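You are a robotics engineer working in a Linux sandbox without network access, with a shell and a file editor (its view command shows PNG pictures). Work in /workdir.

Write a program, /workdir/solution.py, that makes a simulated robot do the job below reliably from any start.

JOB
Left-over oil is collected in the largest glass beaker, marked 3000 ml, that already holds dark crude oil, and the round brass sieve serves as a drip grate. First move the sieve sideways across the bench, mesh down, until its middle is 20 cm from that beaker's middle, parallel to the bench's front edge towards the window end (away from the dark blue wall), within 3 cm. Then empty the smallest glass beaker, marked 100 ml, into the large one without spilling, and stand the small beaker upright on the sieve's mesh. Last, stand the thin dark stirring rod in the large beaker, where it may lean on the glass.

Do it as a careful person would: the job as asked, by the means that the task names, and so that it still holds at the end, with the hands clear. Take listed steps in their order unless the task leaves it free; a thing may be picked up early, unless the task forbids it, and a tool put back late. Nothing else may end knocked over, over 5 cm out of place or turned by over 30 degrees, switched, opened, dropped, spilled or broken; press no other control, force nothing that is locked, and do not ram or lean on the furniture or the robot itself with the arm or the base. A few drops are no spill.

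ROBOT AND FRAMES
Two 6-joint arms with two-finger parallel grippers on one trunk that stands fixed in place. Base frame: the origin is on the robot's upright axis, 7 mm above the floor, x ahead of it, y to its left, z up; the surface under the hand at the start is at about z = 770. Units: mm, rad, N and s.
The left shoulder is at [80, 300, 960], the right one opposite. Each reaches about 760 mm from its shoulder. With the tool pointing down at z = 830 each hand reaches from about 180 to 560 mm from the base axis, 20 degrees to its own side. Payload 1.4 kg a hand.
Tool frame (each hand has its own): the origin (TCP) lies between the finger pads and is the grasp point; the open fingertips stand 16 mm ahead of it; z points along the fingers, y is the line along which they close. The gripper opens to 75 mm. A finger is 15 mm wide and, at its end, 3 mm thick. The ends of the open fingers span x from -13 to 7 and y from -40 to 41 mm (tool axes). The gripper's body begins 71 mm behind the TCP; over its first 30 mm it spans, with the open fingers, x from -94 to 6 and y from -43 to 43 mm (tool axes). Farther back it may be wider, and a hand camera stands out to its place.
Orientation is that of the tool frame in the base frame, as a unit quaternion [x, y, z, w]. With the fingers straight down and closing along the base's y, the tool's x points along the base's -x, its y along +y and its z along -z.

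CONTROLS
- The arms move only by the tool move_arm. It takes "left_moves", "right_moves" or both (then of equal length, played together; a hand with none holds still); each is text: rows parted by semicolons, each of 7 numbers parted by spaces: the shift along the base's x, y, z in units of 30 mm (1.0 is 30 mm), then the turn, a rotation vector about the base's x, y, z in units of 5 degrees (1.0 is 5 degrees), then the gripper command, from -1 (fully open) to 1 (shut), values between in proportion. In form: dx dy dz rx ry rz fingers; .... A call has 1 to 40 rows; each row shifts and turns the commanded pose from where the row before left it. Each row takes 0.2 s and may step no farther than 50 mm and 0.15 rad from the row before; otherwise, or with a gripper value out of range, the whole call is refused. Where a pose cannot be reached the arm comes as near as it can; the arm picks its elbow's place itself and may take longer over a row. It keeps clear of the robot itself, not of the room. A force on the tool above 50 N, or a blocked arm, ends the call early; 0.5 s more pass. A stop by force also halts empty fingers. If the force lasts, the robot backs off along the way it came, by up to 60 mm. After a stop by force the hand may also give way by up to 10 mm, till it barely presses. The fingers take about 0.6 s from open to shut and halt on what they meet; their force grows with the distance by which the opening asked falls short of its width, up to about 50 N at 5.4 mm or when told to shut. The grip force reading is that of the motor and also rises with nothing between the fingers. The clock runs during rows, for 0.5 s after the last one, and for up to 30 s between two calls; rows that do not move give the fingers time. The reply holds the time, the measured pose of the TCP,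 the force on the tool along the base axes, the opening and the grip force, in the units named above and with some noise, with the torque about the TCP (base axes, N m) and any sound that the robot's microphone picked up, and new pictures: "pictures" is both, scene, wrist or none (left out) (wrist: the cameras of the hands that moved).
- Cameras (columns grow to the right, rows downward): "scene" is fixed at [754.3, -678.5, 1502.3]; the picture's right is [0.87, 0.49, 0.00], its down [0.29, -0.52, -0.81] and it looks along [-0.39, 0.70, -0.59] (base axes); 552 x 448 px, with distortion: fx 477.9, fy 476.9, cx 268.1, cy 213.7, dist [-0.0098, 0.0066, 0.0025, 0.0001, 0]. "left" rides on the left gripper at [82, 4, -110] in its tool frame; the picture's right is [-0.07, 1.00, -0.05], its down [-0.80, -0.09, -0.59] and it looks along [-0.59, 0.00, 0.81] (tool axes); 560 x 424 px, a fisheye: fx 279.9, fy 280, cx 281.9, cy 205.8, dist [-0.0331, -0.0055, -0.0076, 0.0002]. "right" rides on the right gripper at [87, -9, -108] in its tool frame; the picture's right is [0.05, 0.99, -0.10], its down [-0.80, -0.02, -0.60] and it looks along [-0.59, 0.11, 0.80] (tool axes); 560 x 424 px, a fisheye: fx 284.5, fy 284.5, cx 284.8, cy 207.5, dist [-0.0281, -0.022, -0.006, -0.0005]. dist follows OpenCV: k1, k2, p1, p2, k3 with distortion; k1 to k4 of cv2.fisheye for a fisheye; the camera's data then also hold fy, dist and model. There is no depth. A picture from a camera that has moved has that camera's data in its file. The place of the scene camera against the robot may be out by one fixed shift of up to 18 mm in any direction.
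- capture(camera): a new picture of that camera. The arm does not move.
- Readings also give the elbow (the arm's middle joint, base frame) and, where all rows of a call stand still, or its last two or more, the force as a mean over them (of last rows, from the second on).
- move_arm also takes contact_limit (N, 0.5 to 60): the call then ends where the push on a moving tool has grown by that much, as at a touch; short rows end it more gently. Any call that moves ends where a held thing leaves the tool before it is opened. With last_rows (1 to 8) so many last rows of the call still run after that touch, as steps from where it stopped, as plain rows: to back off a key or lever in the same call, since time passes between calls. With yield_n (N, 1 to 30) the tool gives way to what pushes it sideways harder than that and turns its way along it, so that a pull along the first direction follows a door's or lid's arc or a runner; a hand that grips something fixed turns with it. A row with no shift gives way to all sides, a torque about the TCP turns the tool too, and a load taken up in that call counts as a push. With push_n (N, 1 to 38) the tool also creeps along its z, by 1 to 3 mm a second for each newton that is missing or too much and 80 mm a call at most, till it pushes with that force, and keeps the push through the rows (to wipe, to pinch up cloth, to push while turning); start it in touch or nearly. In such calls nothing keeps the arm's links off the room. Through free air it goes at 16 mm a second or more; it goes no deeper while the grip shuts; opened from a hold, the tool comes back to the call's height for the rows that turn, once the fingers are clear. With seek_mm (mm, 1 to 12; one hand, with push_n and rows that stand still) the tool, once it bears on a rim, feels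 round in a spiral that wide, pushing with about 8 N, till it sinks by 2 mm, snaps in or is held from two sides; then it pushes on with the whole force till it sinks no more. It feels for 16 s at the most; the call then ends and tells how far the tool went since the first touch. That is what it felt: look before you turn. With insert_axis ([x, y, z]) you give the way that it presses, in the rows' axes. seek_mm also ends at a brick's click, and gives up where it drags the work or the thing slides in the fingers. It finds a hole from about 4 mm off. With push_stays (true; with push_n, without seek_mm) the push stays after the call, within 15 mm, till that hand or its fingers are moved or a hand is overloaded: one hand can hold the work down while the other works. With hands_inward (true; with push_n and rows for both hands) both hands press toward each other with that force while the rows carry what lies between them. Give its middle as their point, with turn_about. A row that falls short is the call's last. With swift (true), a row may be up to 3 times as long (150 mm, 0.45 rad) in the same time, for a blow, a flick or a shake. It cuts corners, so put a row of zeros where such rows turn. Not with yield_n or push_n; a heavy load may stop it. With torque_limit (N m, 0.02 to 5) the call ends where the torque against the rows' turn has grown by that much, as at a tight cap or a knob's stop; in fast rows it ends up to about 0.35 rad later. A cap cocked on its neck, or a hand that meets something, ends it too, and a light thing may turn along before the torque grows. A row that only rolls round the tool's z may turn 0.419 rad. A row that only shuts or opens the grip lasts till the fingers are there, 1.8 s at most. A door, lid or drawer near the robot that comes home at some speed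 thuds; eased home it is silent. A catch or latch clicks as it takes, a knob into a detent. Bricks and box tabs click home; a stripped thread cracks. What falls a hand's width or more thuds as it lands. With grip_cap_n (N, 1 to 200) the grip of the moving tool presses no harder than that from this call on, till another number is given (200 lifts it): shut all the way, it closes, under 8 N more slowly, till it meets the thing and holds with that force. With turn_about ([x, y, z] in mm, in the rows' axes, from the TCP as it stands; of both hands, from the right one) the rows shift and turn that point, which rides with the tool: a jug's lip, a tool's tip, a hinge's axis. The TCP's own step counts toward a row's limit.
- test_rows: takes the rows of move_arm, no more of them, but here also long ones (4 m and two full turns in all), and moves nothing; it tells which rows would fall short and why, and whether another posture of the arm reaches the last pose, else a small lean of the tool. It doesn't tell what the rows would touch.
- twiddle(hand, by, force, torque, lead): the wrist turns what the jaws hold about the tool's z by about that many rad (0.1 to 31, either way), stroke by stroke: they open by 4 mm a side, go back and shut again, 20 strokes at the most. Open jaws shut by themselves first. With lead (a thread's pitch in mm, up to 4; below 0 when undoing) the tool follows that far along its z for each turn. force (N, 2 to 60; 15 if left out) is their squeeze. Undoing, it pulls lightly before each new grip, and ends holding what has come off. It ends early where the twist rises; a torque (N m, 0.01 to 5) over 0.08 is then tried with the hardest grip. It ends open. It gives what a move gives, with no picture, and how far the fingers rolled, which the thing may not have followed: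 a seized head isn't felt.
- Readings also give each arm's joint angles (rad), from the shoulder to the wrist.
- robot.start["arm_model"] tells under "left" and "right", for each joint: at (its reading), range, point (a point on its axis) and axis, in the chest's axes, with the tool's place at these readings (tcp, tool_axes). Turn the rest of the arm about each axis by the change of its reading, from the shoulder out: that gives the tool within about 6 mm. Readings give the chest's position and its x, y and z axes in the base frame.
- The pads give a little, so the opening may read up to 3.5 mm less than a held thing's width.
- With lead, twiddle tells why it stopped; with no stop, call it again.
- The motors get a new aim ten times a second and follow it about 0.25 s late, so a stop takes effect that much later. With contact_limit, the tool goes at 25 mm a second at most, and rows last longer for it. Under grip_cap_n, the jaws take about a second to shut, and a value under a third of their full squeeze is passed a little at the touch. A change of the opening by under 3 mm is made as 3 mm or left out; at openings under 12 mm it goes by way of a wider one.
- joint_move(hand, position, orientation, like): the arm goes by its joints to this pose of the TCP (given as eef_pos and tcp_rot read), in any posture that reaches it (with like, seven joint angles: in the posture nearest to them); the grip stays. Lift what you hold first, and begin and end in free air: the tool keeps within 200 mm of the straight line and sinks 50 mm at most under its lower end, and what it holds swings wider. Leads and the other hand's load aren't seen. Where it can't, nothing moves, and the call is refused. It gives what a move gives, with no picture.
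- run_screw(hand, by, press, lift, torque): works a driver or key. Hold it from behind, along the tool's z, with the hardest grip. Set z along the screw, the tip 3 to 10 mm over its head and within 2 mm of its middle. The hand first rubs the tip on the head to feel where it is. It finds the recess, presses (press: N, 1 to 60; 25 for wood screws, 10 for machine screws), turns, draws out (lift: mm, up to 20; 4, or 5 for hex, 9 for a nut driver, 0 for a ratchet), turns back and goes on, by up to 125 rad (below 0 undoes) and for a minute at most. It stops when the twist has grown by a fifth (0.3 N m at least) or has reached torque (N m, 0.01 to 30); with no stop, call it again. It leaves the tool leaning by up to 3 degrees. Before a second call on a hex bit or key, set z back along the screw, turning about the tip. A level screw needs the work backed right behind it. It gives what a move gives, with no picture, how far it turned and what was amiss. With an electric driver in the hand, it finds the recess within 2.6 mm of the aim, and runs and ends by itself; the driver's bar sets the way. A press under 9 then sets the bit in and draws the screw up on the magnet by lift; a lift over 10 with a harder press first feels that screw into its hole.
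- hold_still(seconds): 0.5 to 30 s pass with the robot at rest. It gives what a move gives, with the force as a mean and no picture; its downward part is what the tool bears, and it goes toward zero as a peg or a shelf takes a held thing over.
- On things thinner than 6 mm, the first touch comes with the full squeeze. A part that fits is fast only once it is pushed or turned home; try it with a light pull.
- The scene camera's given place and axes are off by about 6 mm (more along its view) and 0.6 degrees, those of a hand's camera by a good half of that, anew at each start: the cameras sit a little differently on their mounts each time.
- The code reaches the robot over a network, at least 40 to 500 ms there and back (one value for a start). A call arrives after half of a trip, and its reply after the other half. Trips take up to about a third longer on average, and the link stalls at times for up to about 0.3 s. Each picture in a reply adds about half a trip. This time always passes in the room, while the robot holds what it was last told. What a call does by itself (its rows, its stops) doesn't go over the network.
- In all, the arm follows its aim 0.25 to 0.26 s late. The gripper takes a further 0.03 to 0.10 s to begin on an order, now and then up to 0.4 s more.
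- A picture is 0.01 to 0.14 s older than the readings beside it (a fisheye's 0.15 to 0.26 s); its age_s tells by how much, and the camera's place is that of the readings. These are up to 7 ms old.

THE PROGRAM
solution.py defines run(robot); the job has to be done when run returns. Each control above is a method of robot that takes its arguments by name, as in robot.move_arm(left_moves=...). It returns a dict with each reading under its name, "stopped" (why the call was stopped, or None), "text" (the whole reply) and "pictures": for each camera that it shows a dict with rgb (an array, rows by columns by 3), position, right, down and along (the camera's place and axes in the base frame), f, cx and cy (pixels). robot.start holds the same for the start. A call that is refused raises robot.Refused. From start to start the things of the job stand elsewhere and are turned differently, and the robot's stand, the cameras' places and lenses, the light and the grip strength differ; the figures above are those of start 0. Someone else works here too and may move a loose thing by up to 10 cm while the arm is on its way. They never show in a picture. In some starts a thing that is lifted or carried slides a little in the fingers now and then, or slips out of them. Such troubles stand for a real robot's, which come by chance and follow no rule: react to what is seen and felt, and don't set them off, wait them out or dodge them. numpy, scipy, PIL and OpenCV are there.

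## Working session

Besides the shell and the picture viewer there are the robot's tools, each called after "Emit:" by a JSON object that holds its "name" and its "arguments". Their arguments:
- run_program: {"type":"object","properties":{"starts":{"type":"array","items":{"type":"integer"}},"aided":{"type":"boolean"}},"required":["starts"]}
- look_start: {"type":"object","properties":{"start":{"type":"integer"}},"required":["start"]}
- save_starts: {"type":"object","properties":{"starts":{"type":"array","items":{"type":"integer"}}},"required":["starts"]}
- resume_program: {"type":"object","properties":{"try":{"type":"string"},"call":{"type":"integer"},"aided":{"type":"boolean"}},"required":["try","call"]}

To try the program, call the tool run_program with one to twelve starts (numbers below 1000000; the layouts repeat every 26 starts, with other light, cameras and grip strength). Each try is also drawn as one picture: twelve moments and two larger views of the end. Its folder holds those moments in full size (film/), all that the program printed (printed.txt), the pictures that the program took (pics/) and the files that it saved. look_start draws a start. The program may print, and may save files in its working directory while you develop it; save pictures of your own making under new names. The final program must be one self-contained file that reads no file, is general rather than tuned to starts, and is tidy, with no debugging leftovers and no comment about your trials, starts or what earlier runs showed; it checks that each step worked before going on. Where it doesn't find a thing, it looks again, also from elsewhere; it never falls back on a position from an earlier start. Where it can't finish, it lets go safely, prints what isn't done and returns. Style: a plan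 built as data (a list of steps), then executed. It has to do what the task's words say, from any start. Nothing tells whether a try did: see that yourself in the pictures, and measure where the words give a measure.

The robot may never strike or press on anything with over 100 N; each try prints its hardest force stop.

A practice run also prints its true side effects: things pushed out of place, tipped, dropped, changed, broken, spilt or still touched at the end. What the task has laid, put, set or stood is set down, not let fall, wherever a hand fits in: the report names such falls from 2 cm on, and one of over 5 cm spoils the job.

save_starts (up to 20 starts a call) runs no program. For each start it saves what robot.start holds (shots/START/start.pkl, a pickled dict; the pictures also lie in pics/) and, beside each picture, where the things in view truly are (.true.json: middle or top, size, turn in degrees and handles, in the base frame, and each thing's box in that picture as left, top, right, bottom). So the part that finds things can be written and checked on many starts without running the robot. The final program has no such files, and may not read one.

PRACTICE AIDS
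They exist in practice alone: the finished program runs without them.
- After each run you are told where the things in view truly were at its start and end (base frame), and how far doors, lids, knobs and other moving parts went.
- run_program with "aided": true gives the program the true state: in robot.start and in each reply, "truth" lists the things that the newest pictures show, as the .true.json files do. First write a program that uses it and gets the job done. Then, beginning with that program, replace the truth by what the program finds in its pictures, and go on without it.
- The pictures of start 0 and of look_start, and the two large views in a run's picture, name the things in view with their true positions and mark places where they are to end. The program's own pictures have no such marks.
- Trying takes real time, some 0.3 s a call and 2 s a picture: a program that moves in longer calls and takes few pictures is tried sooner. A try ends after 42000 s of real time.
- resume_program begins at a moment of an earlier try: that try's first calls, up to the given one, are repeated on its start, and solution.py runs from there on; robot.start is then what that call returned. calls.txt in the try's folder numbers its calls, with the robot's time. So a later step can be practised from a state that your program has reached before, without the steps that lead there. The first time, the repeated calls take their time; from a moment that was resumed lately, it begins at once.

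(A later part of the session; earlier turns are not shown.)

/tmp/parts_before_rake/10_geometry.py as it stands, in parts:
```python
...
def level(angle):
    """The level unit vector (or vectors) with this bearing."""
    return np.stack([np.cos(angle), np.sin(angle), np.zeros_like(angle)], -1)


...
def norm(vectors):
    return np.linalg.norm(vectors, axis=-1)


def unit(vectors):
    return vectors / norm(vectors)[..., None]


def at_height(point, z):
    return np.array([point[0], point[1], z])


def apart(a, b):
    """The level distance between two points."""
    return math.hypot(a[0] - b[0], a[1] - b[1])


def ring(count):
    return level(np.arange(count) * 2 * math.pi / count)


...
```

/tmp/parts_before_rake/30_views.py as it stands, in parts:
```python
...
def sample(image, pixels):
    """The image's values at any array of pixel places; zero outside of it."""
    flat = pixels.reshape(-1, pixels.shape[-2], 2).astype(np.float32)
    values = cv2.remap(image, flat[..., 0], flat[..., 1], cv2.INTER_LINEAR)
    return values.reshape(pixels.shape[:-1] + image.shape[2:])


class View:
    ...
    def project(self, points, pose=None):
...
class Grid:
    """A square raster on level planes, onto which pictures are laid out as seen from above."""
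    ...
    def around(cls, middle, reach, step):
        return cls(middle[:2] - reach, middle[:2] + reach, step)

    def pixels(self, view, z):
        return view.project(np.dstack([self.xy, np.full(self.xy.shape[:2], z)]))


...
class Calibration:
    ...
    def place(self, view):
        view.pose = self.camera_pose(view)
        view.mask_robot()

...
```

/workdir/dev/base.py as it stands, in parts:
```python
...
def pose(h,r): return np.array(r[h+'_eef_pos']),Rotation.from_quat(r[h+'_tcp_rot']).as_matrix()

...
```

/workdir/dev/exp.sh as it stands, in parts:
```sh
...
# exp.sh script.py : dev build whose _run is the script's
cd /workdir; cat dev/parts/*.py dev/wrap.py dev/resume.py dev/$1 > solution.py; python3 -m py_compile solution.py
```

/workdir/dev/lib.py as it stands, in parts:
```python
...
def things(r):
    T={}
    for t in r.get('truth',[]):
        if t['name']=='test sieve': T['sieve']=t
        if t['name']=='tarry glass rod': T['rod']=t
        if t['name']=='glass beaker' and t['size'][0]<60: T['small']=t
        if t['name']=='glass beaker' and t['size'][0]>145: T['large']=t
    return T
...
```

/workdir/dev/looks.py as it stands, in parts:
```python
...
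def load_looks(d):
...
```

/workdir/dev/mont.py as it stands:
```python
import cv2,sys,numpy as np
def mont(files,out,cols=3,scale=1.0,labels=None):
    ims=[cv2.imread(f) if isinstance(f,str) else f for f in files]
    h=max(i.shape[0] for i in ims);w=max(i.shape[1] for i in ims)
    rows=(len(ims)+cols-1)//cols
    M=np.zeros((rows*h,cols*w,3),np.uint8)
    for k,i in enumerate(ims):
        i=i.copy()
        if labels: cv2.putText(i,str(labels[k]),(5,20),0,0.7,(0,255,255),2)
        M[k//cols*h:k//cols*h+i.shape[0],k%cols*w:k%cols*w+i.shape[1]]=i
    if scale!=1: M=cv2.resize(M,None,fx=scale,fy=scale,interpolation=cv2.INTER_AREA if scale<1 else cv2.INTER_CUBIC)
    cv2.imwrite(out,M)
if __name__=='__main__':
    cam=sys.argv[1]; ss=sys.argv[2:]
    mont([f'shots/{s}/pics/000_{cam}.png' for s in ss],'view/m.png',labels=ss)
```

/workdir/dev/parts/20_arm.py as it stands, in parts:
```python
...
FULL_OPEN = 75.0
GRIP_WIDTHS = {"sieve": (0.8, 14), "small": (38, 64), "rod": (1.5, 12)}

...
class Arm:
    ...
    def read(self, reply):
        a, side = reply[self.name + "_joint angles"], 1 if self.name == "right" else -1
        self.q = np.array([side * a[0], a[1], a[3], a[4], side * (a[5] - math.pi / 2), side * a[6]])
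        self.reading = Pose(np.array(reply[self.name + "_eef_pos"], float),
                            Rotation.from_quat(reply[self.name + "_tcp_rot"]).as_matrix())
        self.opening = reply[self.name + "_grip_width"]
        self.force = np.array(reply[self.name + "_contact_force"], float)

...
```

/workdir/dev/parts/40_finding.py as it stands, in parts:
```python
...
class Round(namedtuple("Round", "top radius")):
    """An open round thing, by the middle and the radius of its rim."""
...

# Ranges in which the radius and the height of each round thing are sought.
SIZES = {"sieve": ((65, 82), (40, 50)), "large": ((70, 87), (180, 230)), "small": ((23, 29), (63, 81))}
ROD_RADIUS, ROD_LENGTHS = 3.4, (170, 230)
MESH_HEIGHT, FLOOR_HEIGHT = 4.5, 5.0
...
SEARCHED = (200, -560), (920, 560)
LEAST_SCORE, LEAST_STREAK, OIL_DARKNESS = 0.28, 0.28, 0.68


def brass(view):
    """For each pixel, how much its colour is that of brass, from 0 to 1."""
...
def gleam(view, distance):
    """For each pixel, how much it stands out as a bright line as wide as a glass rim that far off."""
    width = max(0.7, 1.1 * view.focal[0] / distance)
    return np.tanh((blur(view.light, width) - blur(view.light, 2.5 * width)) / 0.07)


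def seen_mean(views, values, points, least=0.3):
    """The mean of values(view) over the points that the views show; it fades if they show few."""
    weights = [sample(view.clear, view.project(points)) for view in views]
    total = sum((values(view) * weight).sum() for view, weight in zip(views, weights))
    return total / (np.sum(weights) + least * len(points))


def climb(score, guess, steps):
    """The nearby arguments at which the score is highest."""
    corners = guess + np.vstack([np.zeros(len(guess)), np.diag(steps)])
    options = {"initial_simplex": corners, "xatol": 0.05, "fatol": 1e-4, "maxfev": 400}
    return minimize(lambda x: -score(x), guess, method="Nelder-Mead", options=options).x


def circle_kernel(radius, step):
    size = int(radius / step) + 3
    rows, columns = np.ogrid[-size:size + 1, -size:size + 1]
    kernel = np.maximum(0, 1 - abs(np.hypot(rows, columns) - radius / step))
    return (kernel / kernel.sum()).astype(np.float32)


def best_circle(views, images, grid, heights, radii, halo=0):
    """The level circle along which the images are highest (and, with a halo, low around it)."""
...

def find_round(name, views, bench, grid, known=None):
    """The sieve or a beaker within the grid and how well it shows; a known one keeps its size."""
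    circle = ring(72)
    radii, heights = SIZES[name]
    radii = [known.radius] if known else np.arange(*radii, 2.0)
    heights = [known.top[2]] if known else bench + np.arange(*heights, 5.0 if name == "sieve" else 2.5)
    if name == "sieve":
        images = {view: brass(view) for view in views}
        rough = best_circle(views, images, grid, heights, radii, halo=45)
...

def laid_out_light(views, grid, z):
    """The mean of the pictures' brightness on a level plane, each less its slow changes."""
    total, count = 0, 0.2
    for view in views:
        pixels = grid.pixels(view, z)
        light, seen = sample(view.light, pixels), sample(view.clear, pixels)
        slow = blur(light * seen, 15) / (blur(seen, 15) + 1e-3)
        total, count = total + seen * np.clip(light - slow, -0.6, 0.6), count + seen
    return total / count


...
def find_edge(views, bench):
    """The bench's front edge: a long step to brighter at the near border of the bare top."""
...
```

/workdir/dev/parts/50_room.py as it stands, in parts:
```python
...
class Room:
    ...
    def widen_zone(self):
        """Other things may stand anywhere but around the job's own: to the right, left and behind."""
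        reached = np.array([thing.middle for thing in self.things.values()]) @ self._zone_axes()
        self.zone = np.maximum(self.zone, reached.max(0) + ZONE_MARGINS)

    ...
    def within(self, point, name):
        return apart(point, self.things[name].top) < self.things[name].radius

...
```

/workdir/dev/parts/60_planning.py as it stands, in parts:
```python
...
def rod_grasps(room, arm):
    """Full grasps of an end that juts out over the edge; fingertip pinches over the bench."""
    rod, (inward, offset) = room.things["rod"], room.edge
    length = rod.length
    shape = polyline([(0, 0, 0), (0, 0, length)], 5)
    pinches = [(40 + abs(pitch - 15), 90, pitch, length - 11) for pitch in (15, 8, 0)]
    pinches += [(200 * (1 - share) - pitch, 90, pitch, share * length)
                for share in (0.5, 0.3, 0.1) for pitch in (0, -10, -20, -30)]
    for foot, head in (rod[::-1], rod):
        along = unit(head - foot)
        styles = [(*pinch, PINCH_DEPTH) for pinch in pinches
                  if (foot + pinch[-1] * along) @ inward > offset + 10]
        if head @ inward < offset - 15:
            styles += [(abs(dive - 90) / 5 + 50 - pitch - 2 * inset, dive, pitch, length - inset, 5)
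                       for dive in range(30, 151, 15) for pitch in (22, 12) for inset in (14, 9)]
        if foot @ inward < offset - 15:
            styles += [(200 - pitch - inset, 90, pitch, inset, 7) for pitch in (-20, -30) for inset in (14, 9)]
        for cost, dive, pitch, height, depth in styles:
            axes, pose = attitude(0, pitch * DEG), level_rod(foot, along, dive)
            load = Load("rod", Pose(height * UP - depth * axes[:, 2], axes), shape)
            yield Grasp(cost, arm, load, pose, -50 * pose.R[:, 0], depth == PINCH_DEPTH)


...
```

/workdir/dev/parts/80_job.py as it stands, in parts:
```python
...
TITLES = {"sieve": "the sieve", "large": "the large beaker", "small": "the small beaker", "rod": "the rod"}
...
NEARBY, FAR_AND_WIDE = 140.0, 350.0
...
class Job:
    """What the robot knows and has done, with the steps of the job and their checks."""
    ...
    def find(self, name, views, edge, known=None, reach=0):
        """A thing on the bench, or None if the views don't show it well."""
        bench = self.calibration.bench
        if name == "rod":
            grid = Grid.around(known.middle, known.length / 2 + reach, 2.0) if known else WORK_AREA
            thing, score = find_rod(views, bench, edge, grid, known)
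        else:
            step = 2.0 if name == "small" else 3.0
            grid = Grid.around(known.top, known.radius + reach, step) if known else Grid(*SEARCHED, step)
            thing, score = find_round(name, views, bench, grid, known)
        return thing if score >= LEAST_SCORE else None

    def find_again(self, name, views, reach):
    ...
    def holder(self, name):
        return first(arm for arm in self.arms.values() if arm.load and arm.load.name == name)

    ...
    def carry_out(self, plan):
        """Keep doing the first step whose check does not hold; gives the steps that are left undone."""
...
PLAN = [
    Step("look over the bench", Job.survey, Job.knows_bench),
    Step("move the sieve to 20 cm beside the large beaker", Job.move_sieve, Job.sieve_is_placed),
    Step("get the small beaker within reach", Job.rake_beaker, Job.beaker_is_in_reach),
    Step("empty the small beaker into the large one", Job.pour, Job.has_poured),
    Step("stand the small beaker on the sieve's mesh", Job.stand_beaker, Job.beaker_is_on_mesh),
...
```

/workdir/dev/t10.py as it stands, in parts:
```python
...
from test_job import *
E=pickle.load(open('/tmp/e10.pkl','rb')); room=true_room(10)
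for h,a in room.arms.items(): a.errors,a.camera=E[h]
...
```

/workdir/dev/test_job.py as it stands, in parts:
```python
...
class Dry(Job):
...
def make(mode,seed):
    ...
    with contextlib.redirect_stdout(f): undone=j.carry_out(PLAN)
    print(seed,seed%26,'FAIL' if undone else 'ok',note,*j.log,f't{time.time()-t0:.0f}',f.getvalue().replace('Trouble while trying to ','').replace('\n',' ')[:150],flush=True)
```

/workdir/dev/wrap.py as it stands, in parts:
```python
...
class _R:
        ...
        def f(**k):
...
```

```bash
cd /workdir && for s in 270 322 348; do echo "== $s"; grep -v -e '  *\. [lr] ' -e ' play ' runs/019_start$s/trace.txt | cut -c1-175 | head -32; done
```

```text
== 270
23/27 calib True 788.9 [787.0, 832.0]
23/27 ROOM si 0.71 [ 0 -1] la 0.72 [-1 0] sm 0.78 [-1 -0] ro 0.75 [-0 -1] edge 38.5 over 33 L 199
28/63 LOOK sieve True si 0.48 [1 0] la 0.75 [-1 0] sm 0.73 [-2 -1] ro 0.75 [ 1 -0]
33/69 LOOK sieve False si 0.58 [-2 -1] la 0.75 [-1 0] sm 0.72 [-1 -0] ro 0.75 [-0 -1]
37/80 TOOK sieve left pitch 60 hold [ 0. 69.7 29.4] w 6.2
41/81 LOOK large False la 0.74 [-1 0] sm 0.79 [-1 -0] ro 0.75 [-0 -1] INHAND sieve [ 3. 0. -4.] tilt 3 vs 2
47/93 touch [601. 316.3 2.1]
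54/104 LOOK sieve False si 0.64 [-0 0] la 0.80 [-1 0] sm 0.71 [-1 -0] ro 0.75 [-0 -1]
59/114 LOOK rod False si 0.59 [-1 1] la 0.80 [-1 0] sm 0.75 [-1 0] ro 0.69 [3 2]
66/129 TOOK rod right pitch -20 hold [-6.6 0. 11.6] w 5.9
71/138 LOOK small False si 0.64 [-1 1] la 0.59 [-1 1] sm 0.77 [-2 0] INHAND rod [-2. 3. -3.] tilt 91 vs 90
82/166 LOOK small True si 0.64 [-2 0] la 0.63 [-2 -0] sm 0.75 [-2 1] INHAND rod [-1. 2. -4.] tilt 91 vs 90
87/176 LOOK None False si 0.57 [-1 0] la 0.80 [-2 1] sm 0.67 [-1 2] INHAND rod [-3. -3. -5.] tilt 91 vs 89
94/186 touch [568. -89. 5.5]
101/197 LOOK rod False si 0.64 [-1 0] la 0.68 [-2 1] sm 0.64 [-2 1] ro 0.75 [-1 -0]
106/208 LOOK small False si 0.60 [-2 1] la 0.66 [-3 1] sm 0.64 [-2 1] ro 0.72 [-1 -1]
113/226 TOOK small right pitch 31 hold [-5.1 0. 49.8] w 49.9
118/232 HOLD small [0. 0. 2.] [0. 0. 0.]
118/232 LOOK None True si 0.49 [-1 1] la 0.75 [-2 1] ro 0.75 [1 4] INHAND small [ 2. -3. -3.] tilt 1 vs 1
123/237 LOOK None False si 0.53 [-1 1] la 0.74 [-2 1] ro 0.75 [-0 3] INHAND small [ 2. -2. -3.] tilt 1 vs 1
133/250 touch [556.2 91.7 1.9]
140/263 LOOK small False si 0.63 [-2 0] la 0.67 [-3 1] sm 0.72 [-1 1] ro 0.75 [-1 -1]
145/273 LOOK small False si 0.44 [-5 1] la 0.49 [-3 0] sm 0.77 [-2 0] ro 0.75 [-1 -0]
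149/285 TOOK small left pitch 35 hold [-4.1 0. 45.6] w 49.1
150/288 STOP stopped in row 10 (left hand): the held thing left the tool; the commanded pose is now the measured one []
150/288 SOUND heard thud, thud
150/288 RECOVER
151/290 SOUND heard thud
157/299 LOOK None False si 0.63 [-2 0] la 0.66 [-3 1] sm 0.20 [512 452] ro 0.75 [-1 -0]
161/303 LOOK small False si 0.64 [-2 0] la 0.66 [-3 1] sm 0.21 [512 452] ro 0.75 [-1 -0]
164/310 LOOKFAR small True si 0.70 [-1 -0] la 0.54 [-3 2] sm 0.50 [823 229] ro 0.73 [-1 1]
165/315 RECOVER
== 322
23/27 calib True 788.8 [787.0, 832.0]
23/27 ROOM si 0.66 [ 1 -1] la 0.69 [-0 -1] sm 0.73 [-2 -2] ro 0.73 [-1 -1] edge 38.5 over 34 L 199
28/63 LOOK sieve False si 0.47 [0 1] la 0.73 [-1 -2] sm 0.71 [-2 -2] ro 0.71 [ 0 -1]
32/74 TOOK sieve left pitch 60 hold [ 0. 70.1 28.2] w 3.4
36/75 LOOK large False la 0.74 [-1 -1] sm 0.74 [-1 -1] ro 0.71 [-1 -2] INHAND sieve [ 8. 2. -3.] tilt 2 vs 2
43/90 touch [600.4 314. 2.1]
50/102 LOOK sieve True si 0.65 [ 1 -2] la 0.79 [-1 -1] sm 0.65 [-1 -1] ro 0.72 [ 0 -1]
55/114 LOOK rod False si 0.60 [ 1 -1] la 0.80 [-0 -1] sm 0.68 [-2 -2] ro 0.71 [2 1]
59/127 TOOK rod right pitch -20 hold [-6.6 0. 11.6] w 6.0
64/137 LOOK small False si 0.70 [ 1 -2] la 0.63 [-1 -1] sm 0.64 [-2 -1] INHAND rod [-2. 0. -1.] tilt 91 vs 90
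75/169 LOOK small True si 0.70 [ 0 -1] la 0.66 [-1 -1] sm 0.75 [-1 0] INHAND rod [-1. -1. -2.] tilt 91 vs 90
80/180 LOOK None False si 0.55 [ 1 -1] la 0.79 [-1 -0] sm 0.62 [-0 -0] INHAND rod [-2. -2. -0.] tilt 90 vs 90
89/191 touch [562.1 -89.7 3.1]
96/202 LOOK rod False si 0.63 [ 0 -1] la 0.67 [-1 -0] sm 0.61 [-1 0] ro 0.74 [-1 -1]
101/214 LOOK small True si 0.64 [-0 -1] la 0.67 [-2 -0] sm 0.45 [ 108 -101] ro 0.73 [1 0]
101/214 RECOVER
108/228 LOOK None True si 0.63 [ 0 -1] la 0.67 [-1 -0] sm 0.60 [-1 1] ro 0.74 [-1 -0]
113/240 LOOK small True si 0.64 [ 0 -1] la 0.68 [-1 -0] sm 0.45 [ 108 -101] ro 0.74 [1 1]
113/240 RECOVER
120/254 LOOK None True si 0.64 [ 0 -1] la 0.67 [-1 -0] sm 0.61 [-1 1] ro 0.74 [0 0]
125/266 LOOK small True si 0.64 [-0 -1] la 0.67 [-2 -0] sm 0.45 [ 108 -100] ro 0.74 [0 0]
125/266 RECOVER
132/281 LOOK None True si 0.64 [ 0 -1] la 0.66 [-1 -0] sm 0.60 [-1 1] ro 0.74 [0 0]
137/293 LOOK small True si 0.63 [-0 -1] la 0.67 [-1 -0] sm 0.44 [ 108 -100] ro 0.74 [ 0 -0]
137/293 RECOVER
144/307 LOOK None True si 0.63 [ 0 -1] la 0.66 [-2 -0] sm 0.60 [-1 1] ro 0.74 [-1 -0]
144/307 END real 651 cpu 90 {'move_arm': 434, 'capture': 54, 'hold_still': 39}
== 348
23/31 calib True 789.4 [787.0, 832.0]
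23/31 ROOM si 0.71 [ 0 -1] la 0.73 [-1 0] sm 0.83 [-1 -1] ro 0.74 [-1 -1] edge 38.0 over 32 L 200
28/68 LOOK sieve False si 0.59 [-1 -1] la 0.73 [-1 -0] sm 0.73 [-1 -1] ro 0.73 [-1 -2]
32/80 TOOK sieve left pitch 60 hold [ 0. 69.8 29. ] w 3.6
36/82 LOOK large False la 0.73 [-1 -1] sm 0.78 [-1 -1] ro 0.73 [-1 -2] INHAND sieve [ 9. 0. -5.] tilt 1 vs 2
43/99 touch [598.9 314.3 3.2]
50/111 LOOK sieve True si 0.60 [ 0 -1] la 0.81 [-1 -0] sm 0.71 [-1 -1] ro 0.74 [-1 -2]
55/124 LOOK rod False si 0.55 [ 0 -0] la 0.80 [-1 -0] sm 0.76 [-2 -0] ro 0.69 [2 1]
58/136 RECOVER
65/149 LOOK None True si 0.59 [-0 -1] la 0.70 [-2 0] sm 0.70 [-1 0] ro 0.74 [-2 -1]
65/149 RECOVER
69/154 LOOK None False si 0.60 [-0 -1] la 0.69 [-2 0] sm 0.70 [-2 0] ro 0.74 [-1 -1]
69/154 RECOVER
73/158 LOOK None False si 0.60 [-0 -1] la 0.70 [-2 0] sm 0.70 [-2 0] ro 0.74 [-2 -2]
73/158 RECOVER
77/164 LOOK None False si 0.60 [-0 -1] la 0.70 [-2 0] sm 0.70 [-2 -0] ro 0.74 [-1 -1]
77/164 END real 331 cpu 62 {'move_arm': 163, 'capture': 42, 'hold_still': 32}
```

```bash
cd /workdir && grep -v ' play ' runs/019_start270/trace.txt | sed -n '/^145\//,/^151\//p' | cut -c1-140; grep -v -e '  *\. [lr] ' -e ' play ' runs/019_start270/trace.txt | grep -B3 -A1 'right hand): the held' | cut -c1-140;  grep -v ' play ' runs/019_start348/trace.txt | sed -n '/^51\//,/^60\//p' | cut -c1-140; python3 dev/looks.py 019_start322 101:small:250; python3 - <<'E'
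import pickle
for L in pickle.load(open('/workdir/runs/019_start348/looks.pkl','rb')): print(L['n'],L['truth']['rod']['centre'],end=' ')
E
```

```text
145/273 LOOK small False si 0.44 [-5 1] la 0.49 [-3 0] sm 0.77 [-2 0] ro 0.75 [-1 -0]
146/277 . l 4 [495.4 113.2 888.2] e [-0.6 0.9 -0.2] w 75.0 F [0 0 2]
147/280 . l 14 [551.1 89.2 844.9] e [-0.2 0.3 1.2] w 75.0 F [-3 2 1]
148/282 . l 3 [552.9 88.5 845.8] e [ 1.6 -0.4 2.1] w 49.1 F [-2 2 1]
149/285 . l 8 [546. 91.9 862.7] e [ -5.3 3.1 -11. ] w 49.1 F [ 1 0 -5] T [10. 2. 13.] 2
149/285 TOOK small left pitch 35 hold [-4.1 0. 45.6] w 49.1
150/288 . l 27 [572. 79.7 986. ] e [-60.5 -61.5 -88.4] w 16.5 F [ 1 1 -1] T [ 816. -417. 424.] 128
150/288 STOP stopped in row 10 (left hand): the held thing left the tool; the commanded pose is now the measured one []
150/288 SOUND heard thud, thud
150/288 RECOVER
151/290 . l 3 [572.2 80.1 985.3] e [ 0.2 0.7 -0.5] w 74.8 F [0 0 0]
174/332 LOOK rod True si 0.60 [-2 1] la 0.80 [-3 1] sm 0.55 [928 134] ro 0.69 [1 1]
179/342 LOOK rod False si 0.59 [-2 1] la 0.80 [-3 1] sm 0.55 [929 135] ro 0.68 [-0 1]
189/359 touch [610.5 -59.3 16.9]
191/364 STOP stopped in row 8 (right hand): the held thing left the tool; the commanded pose is now the measured one []
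191/364 RECOVER
51/123 . r 26 [570.3 -87.6 854.5] e [4.4 1.7 3.9] w 27.9 F [0 0 0]
55/124 LOOK rod False si 0.55 [ 0 -0] la 0.80 [-1 -0] sm 0.76 [-2 -0] ro 0.69 [2 1]
56/131 . r 4 [566. -86.9 851.5] e [-1. -1. 0.3] w 27.9 F [-7 -4 -2]
57/134 . r 11 [566.8 -85.5 799.8] e [-0.3 0.4 -1.4] w 27.9 F [3 0 2]
58/136 . r 3 [566.3 -85.8 800.3] e [-0.8 0.1 -0.9] w 0.7 F [-9 -3 0]
58/136 RECOVER
59/138 . r 3 [566.3 -85.8 800.4] e [-0.8 0.1 -0.8] w 19.6 F [-8 -2 1]
60/142 . r 15 [552.2 -96.6 877.3] e [-1.7 -1.5 -5.3] w 19.6 F [-1 1 -2]
[28, 36, 50, 55, 64, 75, 80, 96, 101, 108, 113, 120, 125, 132, 137, 144]
28 [636.0, -31.0, 791.0] 36 [636.0, -31.0, 791.0] 50 [636.0, -31.0, 791.0] 55 [636.0, -31.0, 791.0] 65 [689.0, 13.0, 791.0] 69 [689.0, 13.0, 791.0] 73 [689.0, 13.0, 791.0] 77 [689.0, 13.0, 791.0] 
```

View /workdir/view/m.png

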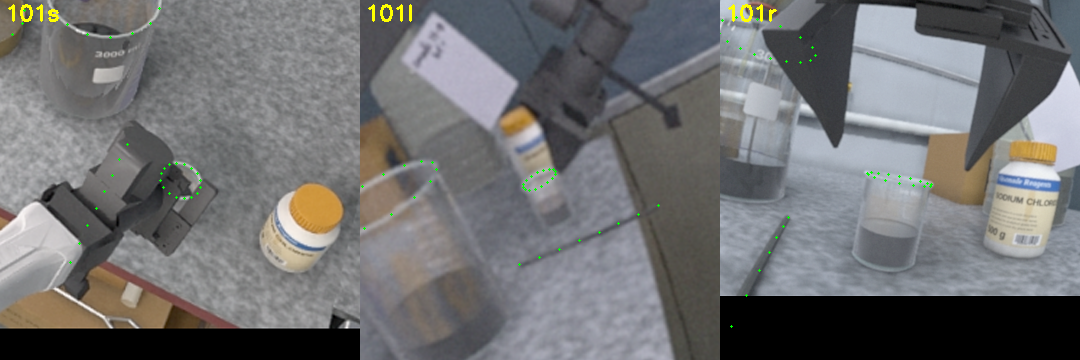

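```bash
cd /workdir
cat > dev/t14.py <<'E'
import sys; sys.path.insert(0,'/workdir/dev')
from looks import *
import json
rng=np.random.default_rng(0)
for d in sys.argv[1:]:
    for L in load_looks(d):
        V=L['views']; room=L['room']
        if len(V)<3 or any(a.load and a.load.name=='small' for a in L['arms'].values()): continue
        t=L['truth']['small']
        if t['tilt']>5 or t['centre'][2]<700: continue
        k=room.things['small']; top=at_height(t['centre'],k.top[2])
        if abs(t['foot_top_z'][1]-top[2])>4: continue
        images={v:gleam(v,norm(v.pose.p-top)) for v in V}; c=k.radius*ring(72); h=top[2]-room.bench-4.5*room.within(top,'sieve')
        def sc(x,VV=V,z=top[2],f=1):
            rim=at_height(x,z)+c*f; return seen_mean(VV,lambda v:sample(images[v],v.project(rim)),rim)
        def feat(x):
            x=climb(sc,x[:2],np.full(2,1.5)); return [float(apart(x,top)),float(sc(x)),*[float(sc(x,[v])) for v in V],float(sc(x,V,top[2]-h+2,.96))]
        G=Grid.around(top,165,2.0); px=[G.pixels(v,top[2]) for v in V]; K=circle_kernel(k.radius,2.0)
        S=cv2.filter2D(sum(sample(images[v]*v.clear,p) for v,p in zip(V,px)),-1,K,borderType=0)/(cv2.filter2D(sum(sample(v.clear,p) for v,p in zip(V,px)),-1,K,borderType=0)+.9)
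        S[norm(G.xy-top[:2])<40]=-1
        print(json.dumps(dict(d=d,n=L['n'],true=max(feat(top),feat(k.top) if apart(k.top,top)<8 else [0,0],key=lambda f:f[1]),false=feat(G.xy[np.unravel_index(S.argmax(),S.shape)]),stale=[feat(top+rng.uniform(30,100)*level(rng.uniform(0,7))) for _ in range(4)])),flush=True)
E
export OMP_NUM_THREADS=1 OPENBLAS_NUM_THREADS=1; (cd runs; ls -d 010_* 011_* 014_* 015_* 016_start114 019_*) | xargs -P2 -n6 python3 dev/t14.py > /tmp/s.txt; python3 - <<'E'
import json,numpy as np
np.set_printoptions(precision=2,suppress=True,linewidth=200)
R=[json.loads(l) for l in open('/tmp/s.txt')]; print(len(R))
T=np.array([r['true'] for r in R]);F=np.array([r['false'] for r in R]);S=np.array([s for r in R for s in r['stale']]);S=S[S[:,0]>15]
pc=[0,1,5,50,95,99,100]
for n,A in (('true',T),('false',F),('stale',S)): print(n,np.percentile(A[:,1],pc),'2nd',np.percentile(np.sort(A[:,2:5],1)[:,1],pc),'foot',np.percentile(A[:,5],pc))
for i in np.argsort(T[:,1]-F[:,1])[:8]: print(R[i]['d'],R[i]['n'],T[i],F[i])
E
```

```text
546
true [0.41 0.44 0.52 0.76 0.84 0.86 0.87] 2nd [0.   0.05 0.41 0.66 0.73 0.73 0.74] foot [-0.27 -0.21 -0.1   0.15  0.34  0.4   0.45]
false [0.02 0.06 0.13 0.24 0.34 0.49 0.6 ] 2nd [-0.01  0.    0.03  0.14  0.25  0.33  0.46] foot [-0.24 -0.18 -0.12  0.    0.14  0.19  0.4 ]
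stale [-0.16 -0.06 -0.01  0.09  0.21  0.26  0.32] 2nd [-0.14 -0.04 -0.    0.06  0.16  0.2   0.28] foot [-0.28 -0.2  -0.13 -0.01  0.1   0.16  0.25]
019_start322 125 [0.93 0.44 0.   0.5  0.29 0.21] [147.37   0.5    0.24   0.34   0.67   0.2 ]
019_start322 113 [ 1.19  0.44 -0.    0.51  0.3   0.23] [148.03   0.5    0.24   0.33   0.67   0.18]
019_start322 101 [1.26 0.44 0.   0.5  0.3  0.21] [147.4    0.5    0.24   0.34   0.65   0.22]
019_start322 137 [1.21 0.44 0.   0.5  0.29 0.21] [148.6    0.49   0.24   0.31   0.67   0.2 ]
019_start270 106 [2.15 0.66 0.74 0.55 0.35 0.26] [146.28   0.6    0.     0.33   0.63   0.14]
015_start102 107 [ 2.15  0.46  0.33  0.36  0.4  -0.05] [185.     0.38   0.07   0.65   0.1    0.19]
014_start77 105 [ 0.75  0.45  0.64  0.4   0.09 -0.13] [102.46   0.35   0.     0.29   0.31   0.02]
011_start34 73 [3.11 0.41 0.42 0.51 0.12 0.13] [147.53   0.3    0.04   0.     0.43  -0.08]
```

```bash
cd /workdir && grep -h ROOM runs/01*/trace.txt | sed 's/.* sm \([0-9.]*\).*/\1/' | sort | head -5 | tr '\n' ' '; grep -h LOOK runs/01[4-9]*/trace.txt | grep -o ' si [0-9.]*' | sort | head -4 | tr '\n' ' '; grep -h LOOK runs/01[4-9]*/trace.txt | grep -o ' la [0-9.]*' | sort | head -4| tr '\n' ' '; grep -h LOOK runs/019_start270/trace.txt | grep -o ' sm [0-9.]* \[[0-9][0-9][0-9] [0-9]*' | sort | tail -3; python3 - <<'E'
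import json,numpy as np,collections
R=[json.loads(l) for l in open('/tmp/s.txt')]; D=collections.defaultdict(list)
for r in R: D[r['d']].append(r['true'][1])
print(sorted((round(float(np.median(v)),2),round(max(v),2),k[9:]) for k,v in D.items())[:6])
E
```

```text
0.73 0.76 0.78 0.78 0.78  si 0.31  si 0.31  si 0.38  si 0.39  la 0.34  la 0.44  la 0.45  la 0.46  sm 0.56 [821 266
 sm 0.59 [928 132
 sm 0.62 [929 135
[(0.61, 0.75, '322'), (0.69, 0.82, '34'), (0.7, 0.77, '348'), (0.71, 0.71, '76'), (0.71, 0.78, '35'), (0.71, 0.78, '47')]
```

```bash
cd /workdir && python3 - <<'E'
def sub(p,old,new):
    s=open(p).read(); assert s.count(old)==1,(p,old); open(p,'w').write(s.replace(old,new))
P='dev/parts/'
s=open(P+'40_finding.py').read()
a=s.index("def find_round"); b=s.index("def laid_out_light")
s=s[:a]+'''def fit_round(name, views, bench, rough, keep_size):
    """The sieve or beaker that shows best close to a rough guess, and how well it shows."""
    circle = ring(72)
    images = {view: brass(view) if name == "sieve" else gleam(view, norm(view.pose.p - rough.top))
              for view in views}

    def outline(view, top, radius):
        """Brass ends at the rim's far half and at the foot's near half."""
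        far = circle @ (top - view.pose.p) > -radius
        middles = np.where(far[:, None], top, at_height(top, bench))
        pixels = view.project(middles + radius * circle)
        outward = 1.5 * unit(view.project(middles + (radius + 1) * circle) - pixels)
        return sample(images[view], pixels - outward) - sample(images[view], pixels + outward)

    def shape(x):
        return Round(at_height(x, rough.top[2]), rough.radius) if keep_size else Round(x[:3], x[3])

    def score(x):
        top, radius = shape(x)
        rim = top + radius * circle
        if name == "sieve":
            return seen_mean(views, lambda view: outline(view, top, radius), rim)
        return seen_mean(views, lambda view: sample(images[view], view.project(rim)), rim)

    guess = rough.top[:2] if keep_size else np.r_[rough.top, rough.radius]
    if name == "sieve":
        spread = [np.arange(-18, 19, 3)] * 2 + [[0], np.arange(0, 13, 3)]
        guess = max((guess + shift for shift in itertools.product(*spread[:len(guess)])), key=score)
    best = climb(score, guess, np.full(len(guess), 1.5))
    return shape(best), score(best)


def find_round(name, views, bench, grid, known=None):
    """The sieve or a beaker within the grid and how well it shows; a known one keeps its size."""
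    fits = [fit_round(name, views, bench, known, True)] if known else []
    if known and fits[0][1] >= STAYING_SCORE:
        return fits[0]
    radii, heights = SIZES[name]
    radii = [known.radius] if known else np.arange(*radii)
    heights = [known.top[2]] if known else bench + np.arange(*heights)
    middle = at_height(grid.xy.mean((0, 1)), heights[0])
    images = {view: brass(view) if name == "sieve" else gleam(view, norm(view.pose.p - middle))
              for view in views}
    rough = best_circle(views, images, grid, heights, radii, halo=45 * (name == "sieve"))
    return max(fits + [fit_round(name, views, bench, rough, bool(known))], key=lambda fit: fit[1])


'''+s[b:]
open(P+'40_finding.py','w').write(s)
sub(P+'40_finding.py','''# Ranges in which the radius and the height of each round thing are sought.
SIZES = {"sieve": ((65, 82), (40, 50)), "large": ((70, 87), (180, 230)), "small": ((23, 29), (63, 81))}
''','''# Ranges (from, to, step) in which the radius and the height of each round thing are sought.
SIZES = {"sieve": ((65, 82, 2.0), (40, 50, 5.0)),
         "large": ((70, 87, 2.0), (180, 230, 2.5)),
         "small": ((23, 29, 2.0), (63, 81, 2.5))}
''')
sub(P+'40_finding.py','''LEAST_SCORE, LEAST_STREAK, OIL_DARKNESS = 0.28, 0.28, 0.68
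''','''LEAST_STREAK, OIL_DARKNESS = 0.28, 0.68

# How well a thing has to show: at all, to be sought no farther, and as a small rim in a new place.
LEAST_SCORE, STAYING_SCORE, SURE_SCORE = 0.28, 0.38, 0.63
''')
sub(P+'80_job.py','''        return thing if score >= LEAST_SCORE else None
''','''        doubtful = name == "small" and not (known and apart(thing.top, known.top) < 25)
        return thing if score >= (SURE_SCORE if doubtful else LEAST_SCORE) else None
''')
sub(P+'60_planning.py','for share in (0.5, 0.3, 0.1) for pitch in (0, -10, -20, -30)]','for share in (0.5, 0.3, 0.08) for pitch in range(0, -51, -10)]')
E
cat > dev/t15.py <<'E'
import sys; sys.path.insert(0,'/workdir/dev')
from looks import *
import types
rng=np.random.default_rng(1); C=Counter(); bad=[]
for d in sys.argv[1:]:
    for L in load_looks(d)[::2]:
        V=L['views']; room=L['room']; j=types.SimpleNamespace(calibration=types.SimpleNamespace(bench=room.bench))
        if len(V)<3: continue
        for name in ('sieve','large','small'):
            t=L['truth'][name]; k=room.things[name]; top=at_height(t['centre'],k.top[2])
            if any(a.load and a.load.name==name for a in L['arms'].values()) or abs(t['foot_top_z'][1]-top[2])>4: continue
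            for kind,r in (('same',rng.uniform(0,3)),('near',rng.uniform(6,20)),('moved',rng.uniform(25,100))):
                known=Round(top+r*level(rng.uniform(0,7)),k.radius); f=Job.find(j,name,V,room.edge,known,NEARBY)
                res='none' if not f else 'ok' if apart(f.top,top)<7 else 'WRONG'; C[name,kind,res]+=1
                if res=='WRONG': bad.append((d[:3]+d[9:],L['n'],name,round(r),round(apart(f.top,top))))
print(' '.join(f'{a[:2]}-{b}-{c}:{n}' for (a,b,c),n in sorted(C.items())),bad[:14])
E
export OMP_NUM_THREADS=1 OPENBLAS_NUM_THREADS=1; time (cd runs; ls -d 010_* 011_* 014_* 015_* 016_start114 019_*) | xargs -P2 -n24 python3 dev/t15.py
```

```text
la-moved-ok:180 la-near-ok:180 la-same-ok:180 si-moved-none:3 si-moved-ok:168 si-near-ok:171 si-same-ok:171 sm-moved-none:13 sm-moved-ok:131 sm-near-ok:144 sm-same-ok:144 []
la-moved-none:1 la-moved-ok:188 la-near-none:1 la-near-ok:188 la-same-ok:189 si-moved-none:1 si-moved-ok:185 si-near-ok:186 si-same-ok:186 sm-moved-none:11 sm-moved-ok:123 sm-near-WRONG:1 sm-near-none:1 sm-near-ok:132 sm-same-ok:134 [('016114', 41, 'small', 7, 15)]
real	1m54.770s
user	3m40.508s
sys	0m1.808s
```

```bash
cd /workdir/dev && cat > t16.py <<'E'
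from lib import *
import types
for d in sys.argv[1:]:
    arms,V,bench,T=pickle.load(open(d,'rb')); j=types.SimpleNamespace(calibration=types.SimpleNamespace(bench=bench)); e=find_edge(V,bench)
    F={n:Job.find(j,n,V,e) for n in TITLES}; print(d[20:-4],[f and round(apart(f.middle,T[n]['centre'])) for n,f in F.items()],end=' ')
E
cat > t8.py <<'E'
# layout 10 dry runs: t8.py MODE seeds
from test_job import *
E=pickle.load(open('/tmp/e10.pkl','rb')); pt=lib.plan_taking; last={}
def spy(r,n,u,*a):
    t=pt(r,n,u,*a)
    if t and n=='small': last['s']=r.things['small']
    return t
lib.plan_taking=spy
class D(Dry):
    def look(s,wanted=None):
        if wanted=='small' and 'small' in s.unseen and s.holder('rod'): s.room.things['small']=last['s']; s.room.widen_zone(); s.log.append('RAKE')
        return Dry.look(s,wanted)
for k in map(int,sys.argv[2:]):
    room,note=make(sys.argv[1],10+26*k)
    for h,a in room.arms.items(): a.errors=E[h][0]
    j=D(room); t0=time.time(); f=io.StringIO()
    with contextlib.redirect_stdout(f): undone=j.carry_out(PLAN)
    print(k,'FAIL' if undone else 'ok',note,*j.log,f't{time.time()-t0:.0f}',f.getvalue().replace('Trouble while trying to ','').replace('\n',' ')[-50:],flush=True)
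E
export OMP_NUM_THREADS=1 OPENBLAS_NUM_THREADS=1; ls /tmp/views_017*.pkl | xargs -P2 -n4 python3 t16.py; echo; seq 1 10 | timeout 400 xargs -P2 -n5 python3 t8.py rod
```

```text
166 [1, 0, 2, 1] 192 [1, 1, 1, 1] 218 [2, 1, 1, 0] 244 [0, 1, 2, 0] 111 [1, 0, 1, 1] 128 [2, 1, 0, 2] 130 [1, 1, 1, 1] 140 [1, 1, 1, 1] 
1 ok [-60  22] siL60 roR-20 RAKE smR25 smL35 roL22 t10 
6 ok [60 42] siL60 roR-40 RAKE smR28 smL35 roR-50 roL22 t20 
2 ok [36 36] siL60 roR-40 RAKE smR25 smL35 roR-50 roL22 t17 
7 ok [46 38] siL60 roR-40 RAKE smR25 smL35 roR-50 roL22 t11 
8 ok [-31  47] siL60 roR-20 RAKE smR28 smL35 roL22 t9 
3 ok [-69  71] siL60 roR-20 RAKE smR25 smL31 roL22 t14 
9 ok [61  8] siL60 roR-30 RAKE smR25 smL35 roR-50 roL22 t10 
10 ok [46 46] siL60 roR-30 RAKE smR28 smL35 roR-40 roL22 t12 
4 ok [42 28] siL60 roR-40 RAKE smR22 smL35 roR-50 roL22 t22 
5 ok [-41  54] siL60 roR-20 RAKE smR25 smL35 roL22 t9 
```

```bash
cd /workdir && awk 'length>104{c++} END{print c}' dev/parts/*.py; awk 'length>110{print FILENAME":"FNR": "length}' dev/parts/*.py | sed 's|dev/parts/||' | tr '\n' ' '; echo; grep -h 'TOOK sieve' runs/01*/trace.txt | awk '{print $NF}' | sort -n | sed -n '1,3p;$p' | tr '\n' ' '; grep -h ' w [0-2]\.[0-9] .* T ' runs/01[4-9]*/trace.txt | grep -o ' w [0-9.]*' | sort | uniq -c | head -5; grep -h ' w [0-2]\.[0-9] F [^T]*$' runs/01[4-9]*/trace.txt | grep -o ' w [0-9.]*' | sort | uniq -c | tr '\n' ' '; python3 -m pyflakes solution.py 2>&1 | head -3; python3 -c "import black" 2>&1 | tail -1
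```

```text
42
40_finding.py:188: 111 40_finding.py:266: 111 40_finding.py:278: 114 40_finding.py:279: 113 50_room.py:82: 120 60_planning.py:45: 117 60_planning.py:70: 111 60_planning.py:91: 111 60_planning.py:111: 115 60_planning.py:119: 112 60_planning.py:196: 119 60_planning.py:231: 115 60_planning.py:243: 116 60_planning.py:275: 115 60_planning.py:276: 114 70_body.py:14: 111 
2.4 2.5 2.5 7.0       2  w 0.0
     10  w 2.5
     33  w 2.6
     30  w 2.7
      7  w 2.8
    133  w 0.0       1  w 0.4       1  w 0.7       1  w 0.8       1  w 2.5       3  w 2.6       2  w 2.7       2  w 2.9 
python3.13: No module named pyflakes
ModuleNotFoundError: No module named 'black'
```

```bash
cd /workdir/dev/parts && sed -i 's/"sieve": (0.8, 14)/"sieve": (1.4, 14)/' 20_arm.py && cp -r ../parts /tmp/parts_before_tidy && awk 'length>100{print substr(FILENAME,1,1)":"FNR": "$0}' *.py | wc -l; awk 'length>100{print substr(FILENAME,1,1)":"FNR":"$0}' [1-5]*.py
```

```text
96
1:1:"""Collect left-over oil: move the sieve, empty the small beaker, stand it on the mesh, stow the rod.
2:79:        joints = np.array([k.shoulder, k.elbow, k.wrist, k.knuckle, k.knuckle + 100 * k.tool.R[:, 2]])
2:122:        lean = math.atan2(out, up) - math.atan2(FOREARM * math.sin(fold), UPPER_ARM + FOREARM * cosine)
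2:132:        """The row of move_arm toward this posture; it leads by what friction and the load hold back."""
2:134:        self.lead += np.clip(np.sign(step) * FRICTION_LAG - self.lead, -2 * abs(step), 2 * abs(step))
3:26:        self.given = Pose(np.array(picture["position"], float), Rotation.from_matrix(axes).as_matrix())
3:120:        curve = np.array([[m[2, 1] + m[0, 1] - 2 * best, cross], [cross, m[1, 2] + m[1, 0] - 2 * best]])
3:137:    outline = np.vstack([polyline(FINGER_OUTER_EDGE[1:], 3), polyline(FINGER_BACK_EDGE[:3], 3)[:-5]])
3:166:    """Fits the arms' and cameras' errors and the bench's height to the speckle seen in all views."""
3:171:        self.first_guess = np.array([min(arm.reading.p[2] for arm in arms.values()) - HAND_OVER_BENCH])
3:182:            return Pose(view.given.p + self.scene_errors[:3], turn(self.scene_errors[3:]) @ view.given.R)
3:184:        slack = Pose(arm.errors[MOUNT_SHIFT] + view.play[:3], turn(arm.errors[MOUNT_TURN] + view.play[3:]))
3:201:            ties = [self._tie(a, b, flat[a], flat[b], reach) for a, b in pairs if mixed or a.arm is b.arm]
3:211:        """Place a new picture, and refine the calibration by it where it shows enough of the bench."""
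3:238:        return view.pose.p[:2] + legs[:, :2], np.dstack([by_shift, np.cross(legs[:, None], by_shift)])
3:257:        blocks = [(self.height, self.first_guess, BENCH_SPREAD), (self.scene_errors, 0, SCENE_SPREAD)]
3:269:            landings = [self._landing(t.first, t.first_rays) + self._landing(t.second, t.second_rays)
3:271:            typical = max(1.0, 2 * np.median([np.median(norm(a - b)) for a, _, b, _ in landings] or [0]))
4:35:        return norm(offsets - np.outer(np.clip(offsets @ along, 0, self.length), along)) - ROD_RADIUS
4:63:    """For each pixel, how much it stands out as a bright line as wide as a glass rim that far off."""
4:99:            sums = [cv2.filter2D(a, -1, kernel, borderType=cv2.BORDER_CONSTANT) for a in (total, seen)]
4:185:        turned = cv2.warpAffine(image, warp, (size, size), flags=cv2.INTER_LINEAR | cv2.WARP_INVERSE_MAP)
4:188:        found.append((score[cell], grid.low + grid.step * (centre + axes @ (cell - new_centre)), level(angle)))
4:189:    peaks = [line for k, line in enumerate(found) if line[0] == max(f[0] for f in found[max(0, k - 6):k + 7])]
4:209:    """The pixels of points on a rod's axis, and of those so far to either side as the view sees it."""
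4:215:    """How clearly a dark line with like ground on both sides shows; not before the edge, if given."""
4:227:        return counts * alike * broadside * np.tanh((np.log(sides.mean(2).min(0)) - inner) / full_contrast)
4:233:    """How well each view by itself shows the rod within a few millimetres of this place, best first."""
4:235:    return sorted((max(rod_score([view], rod.near + shift, rod.far + shift, edge, 0.2) for shift in shifts)
4:240:    """For each point on a line through the rod's middle, how much speaks for the rod being there."""
4:266:        shifts = climb(lambda x: rod_score(views, *(ends + np.outer(x, aside)), edge), np.zeros(2), [1.5, 1.5])
4:275:    lines = best_lines(laid_out_light(views, grid, z) * on_bench, grid, np.arange(-90, 90, 1.5) * DEG,
4:278:        lines.append((known.middle + 20 * known.along * (known.along @ edge.inward), level(bearing(known.along))))
4:279:    core = max((refined(*line) for line in lines), key=lambda rod: rod_score(views, *rod, edge) + certainty(rod))
4:293:    """For each line of points, how much shows there that earlier pictures from the same places lack."""
4:298:            then, now = (gleam(v, norm(view.pose.p - lines.mean((0, 1))) / 1.6) for v in (before, view))
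5:28:        """Other things may stand anywhere but around the job's own: to the right, left and behind."""
5:77:        """The least room to spare around the arm; if grounded, fingers and load may touch the bench."""
5:82:        needed = np.repeat([part[1] for part in parts.values()], counts) + np.where(nimble, NIMBLE_MARGIN, BULKY_MARGIN)
5:98:            return None if q is None or self.clearance(arm, q, opening, load, grounded) < self.doubt else q
5:108:        ends = [(arm.true_links(q).tool, self.clearance(arm, q, opening, load)) for q in (start, goal)]
5:113:                upright = [(pose.R @ load.hold.R.T)[2, 2] for pose in (tool, ends[0][0], ends[1][0])]
5:121:                place, axes = (arm.true_links(start + share * (goal - start)).tool for share in (where, how))
5:127:            nodes = np.array([start, goal] + [q for q in waypoints() if q is not None and roomy(q, care)])
```

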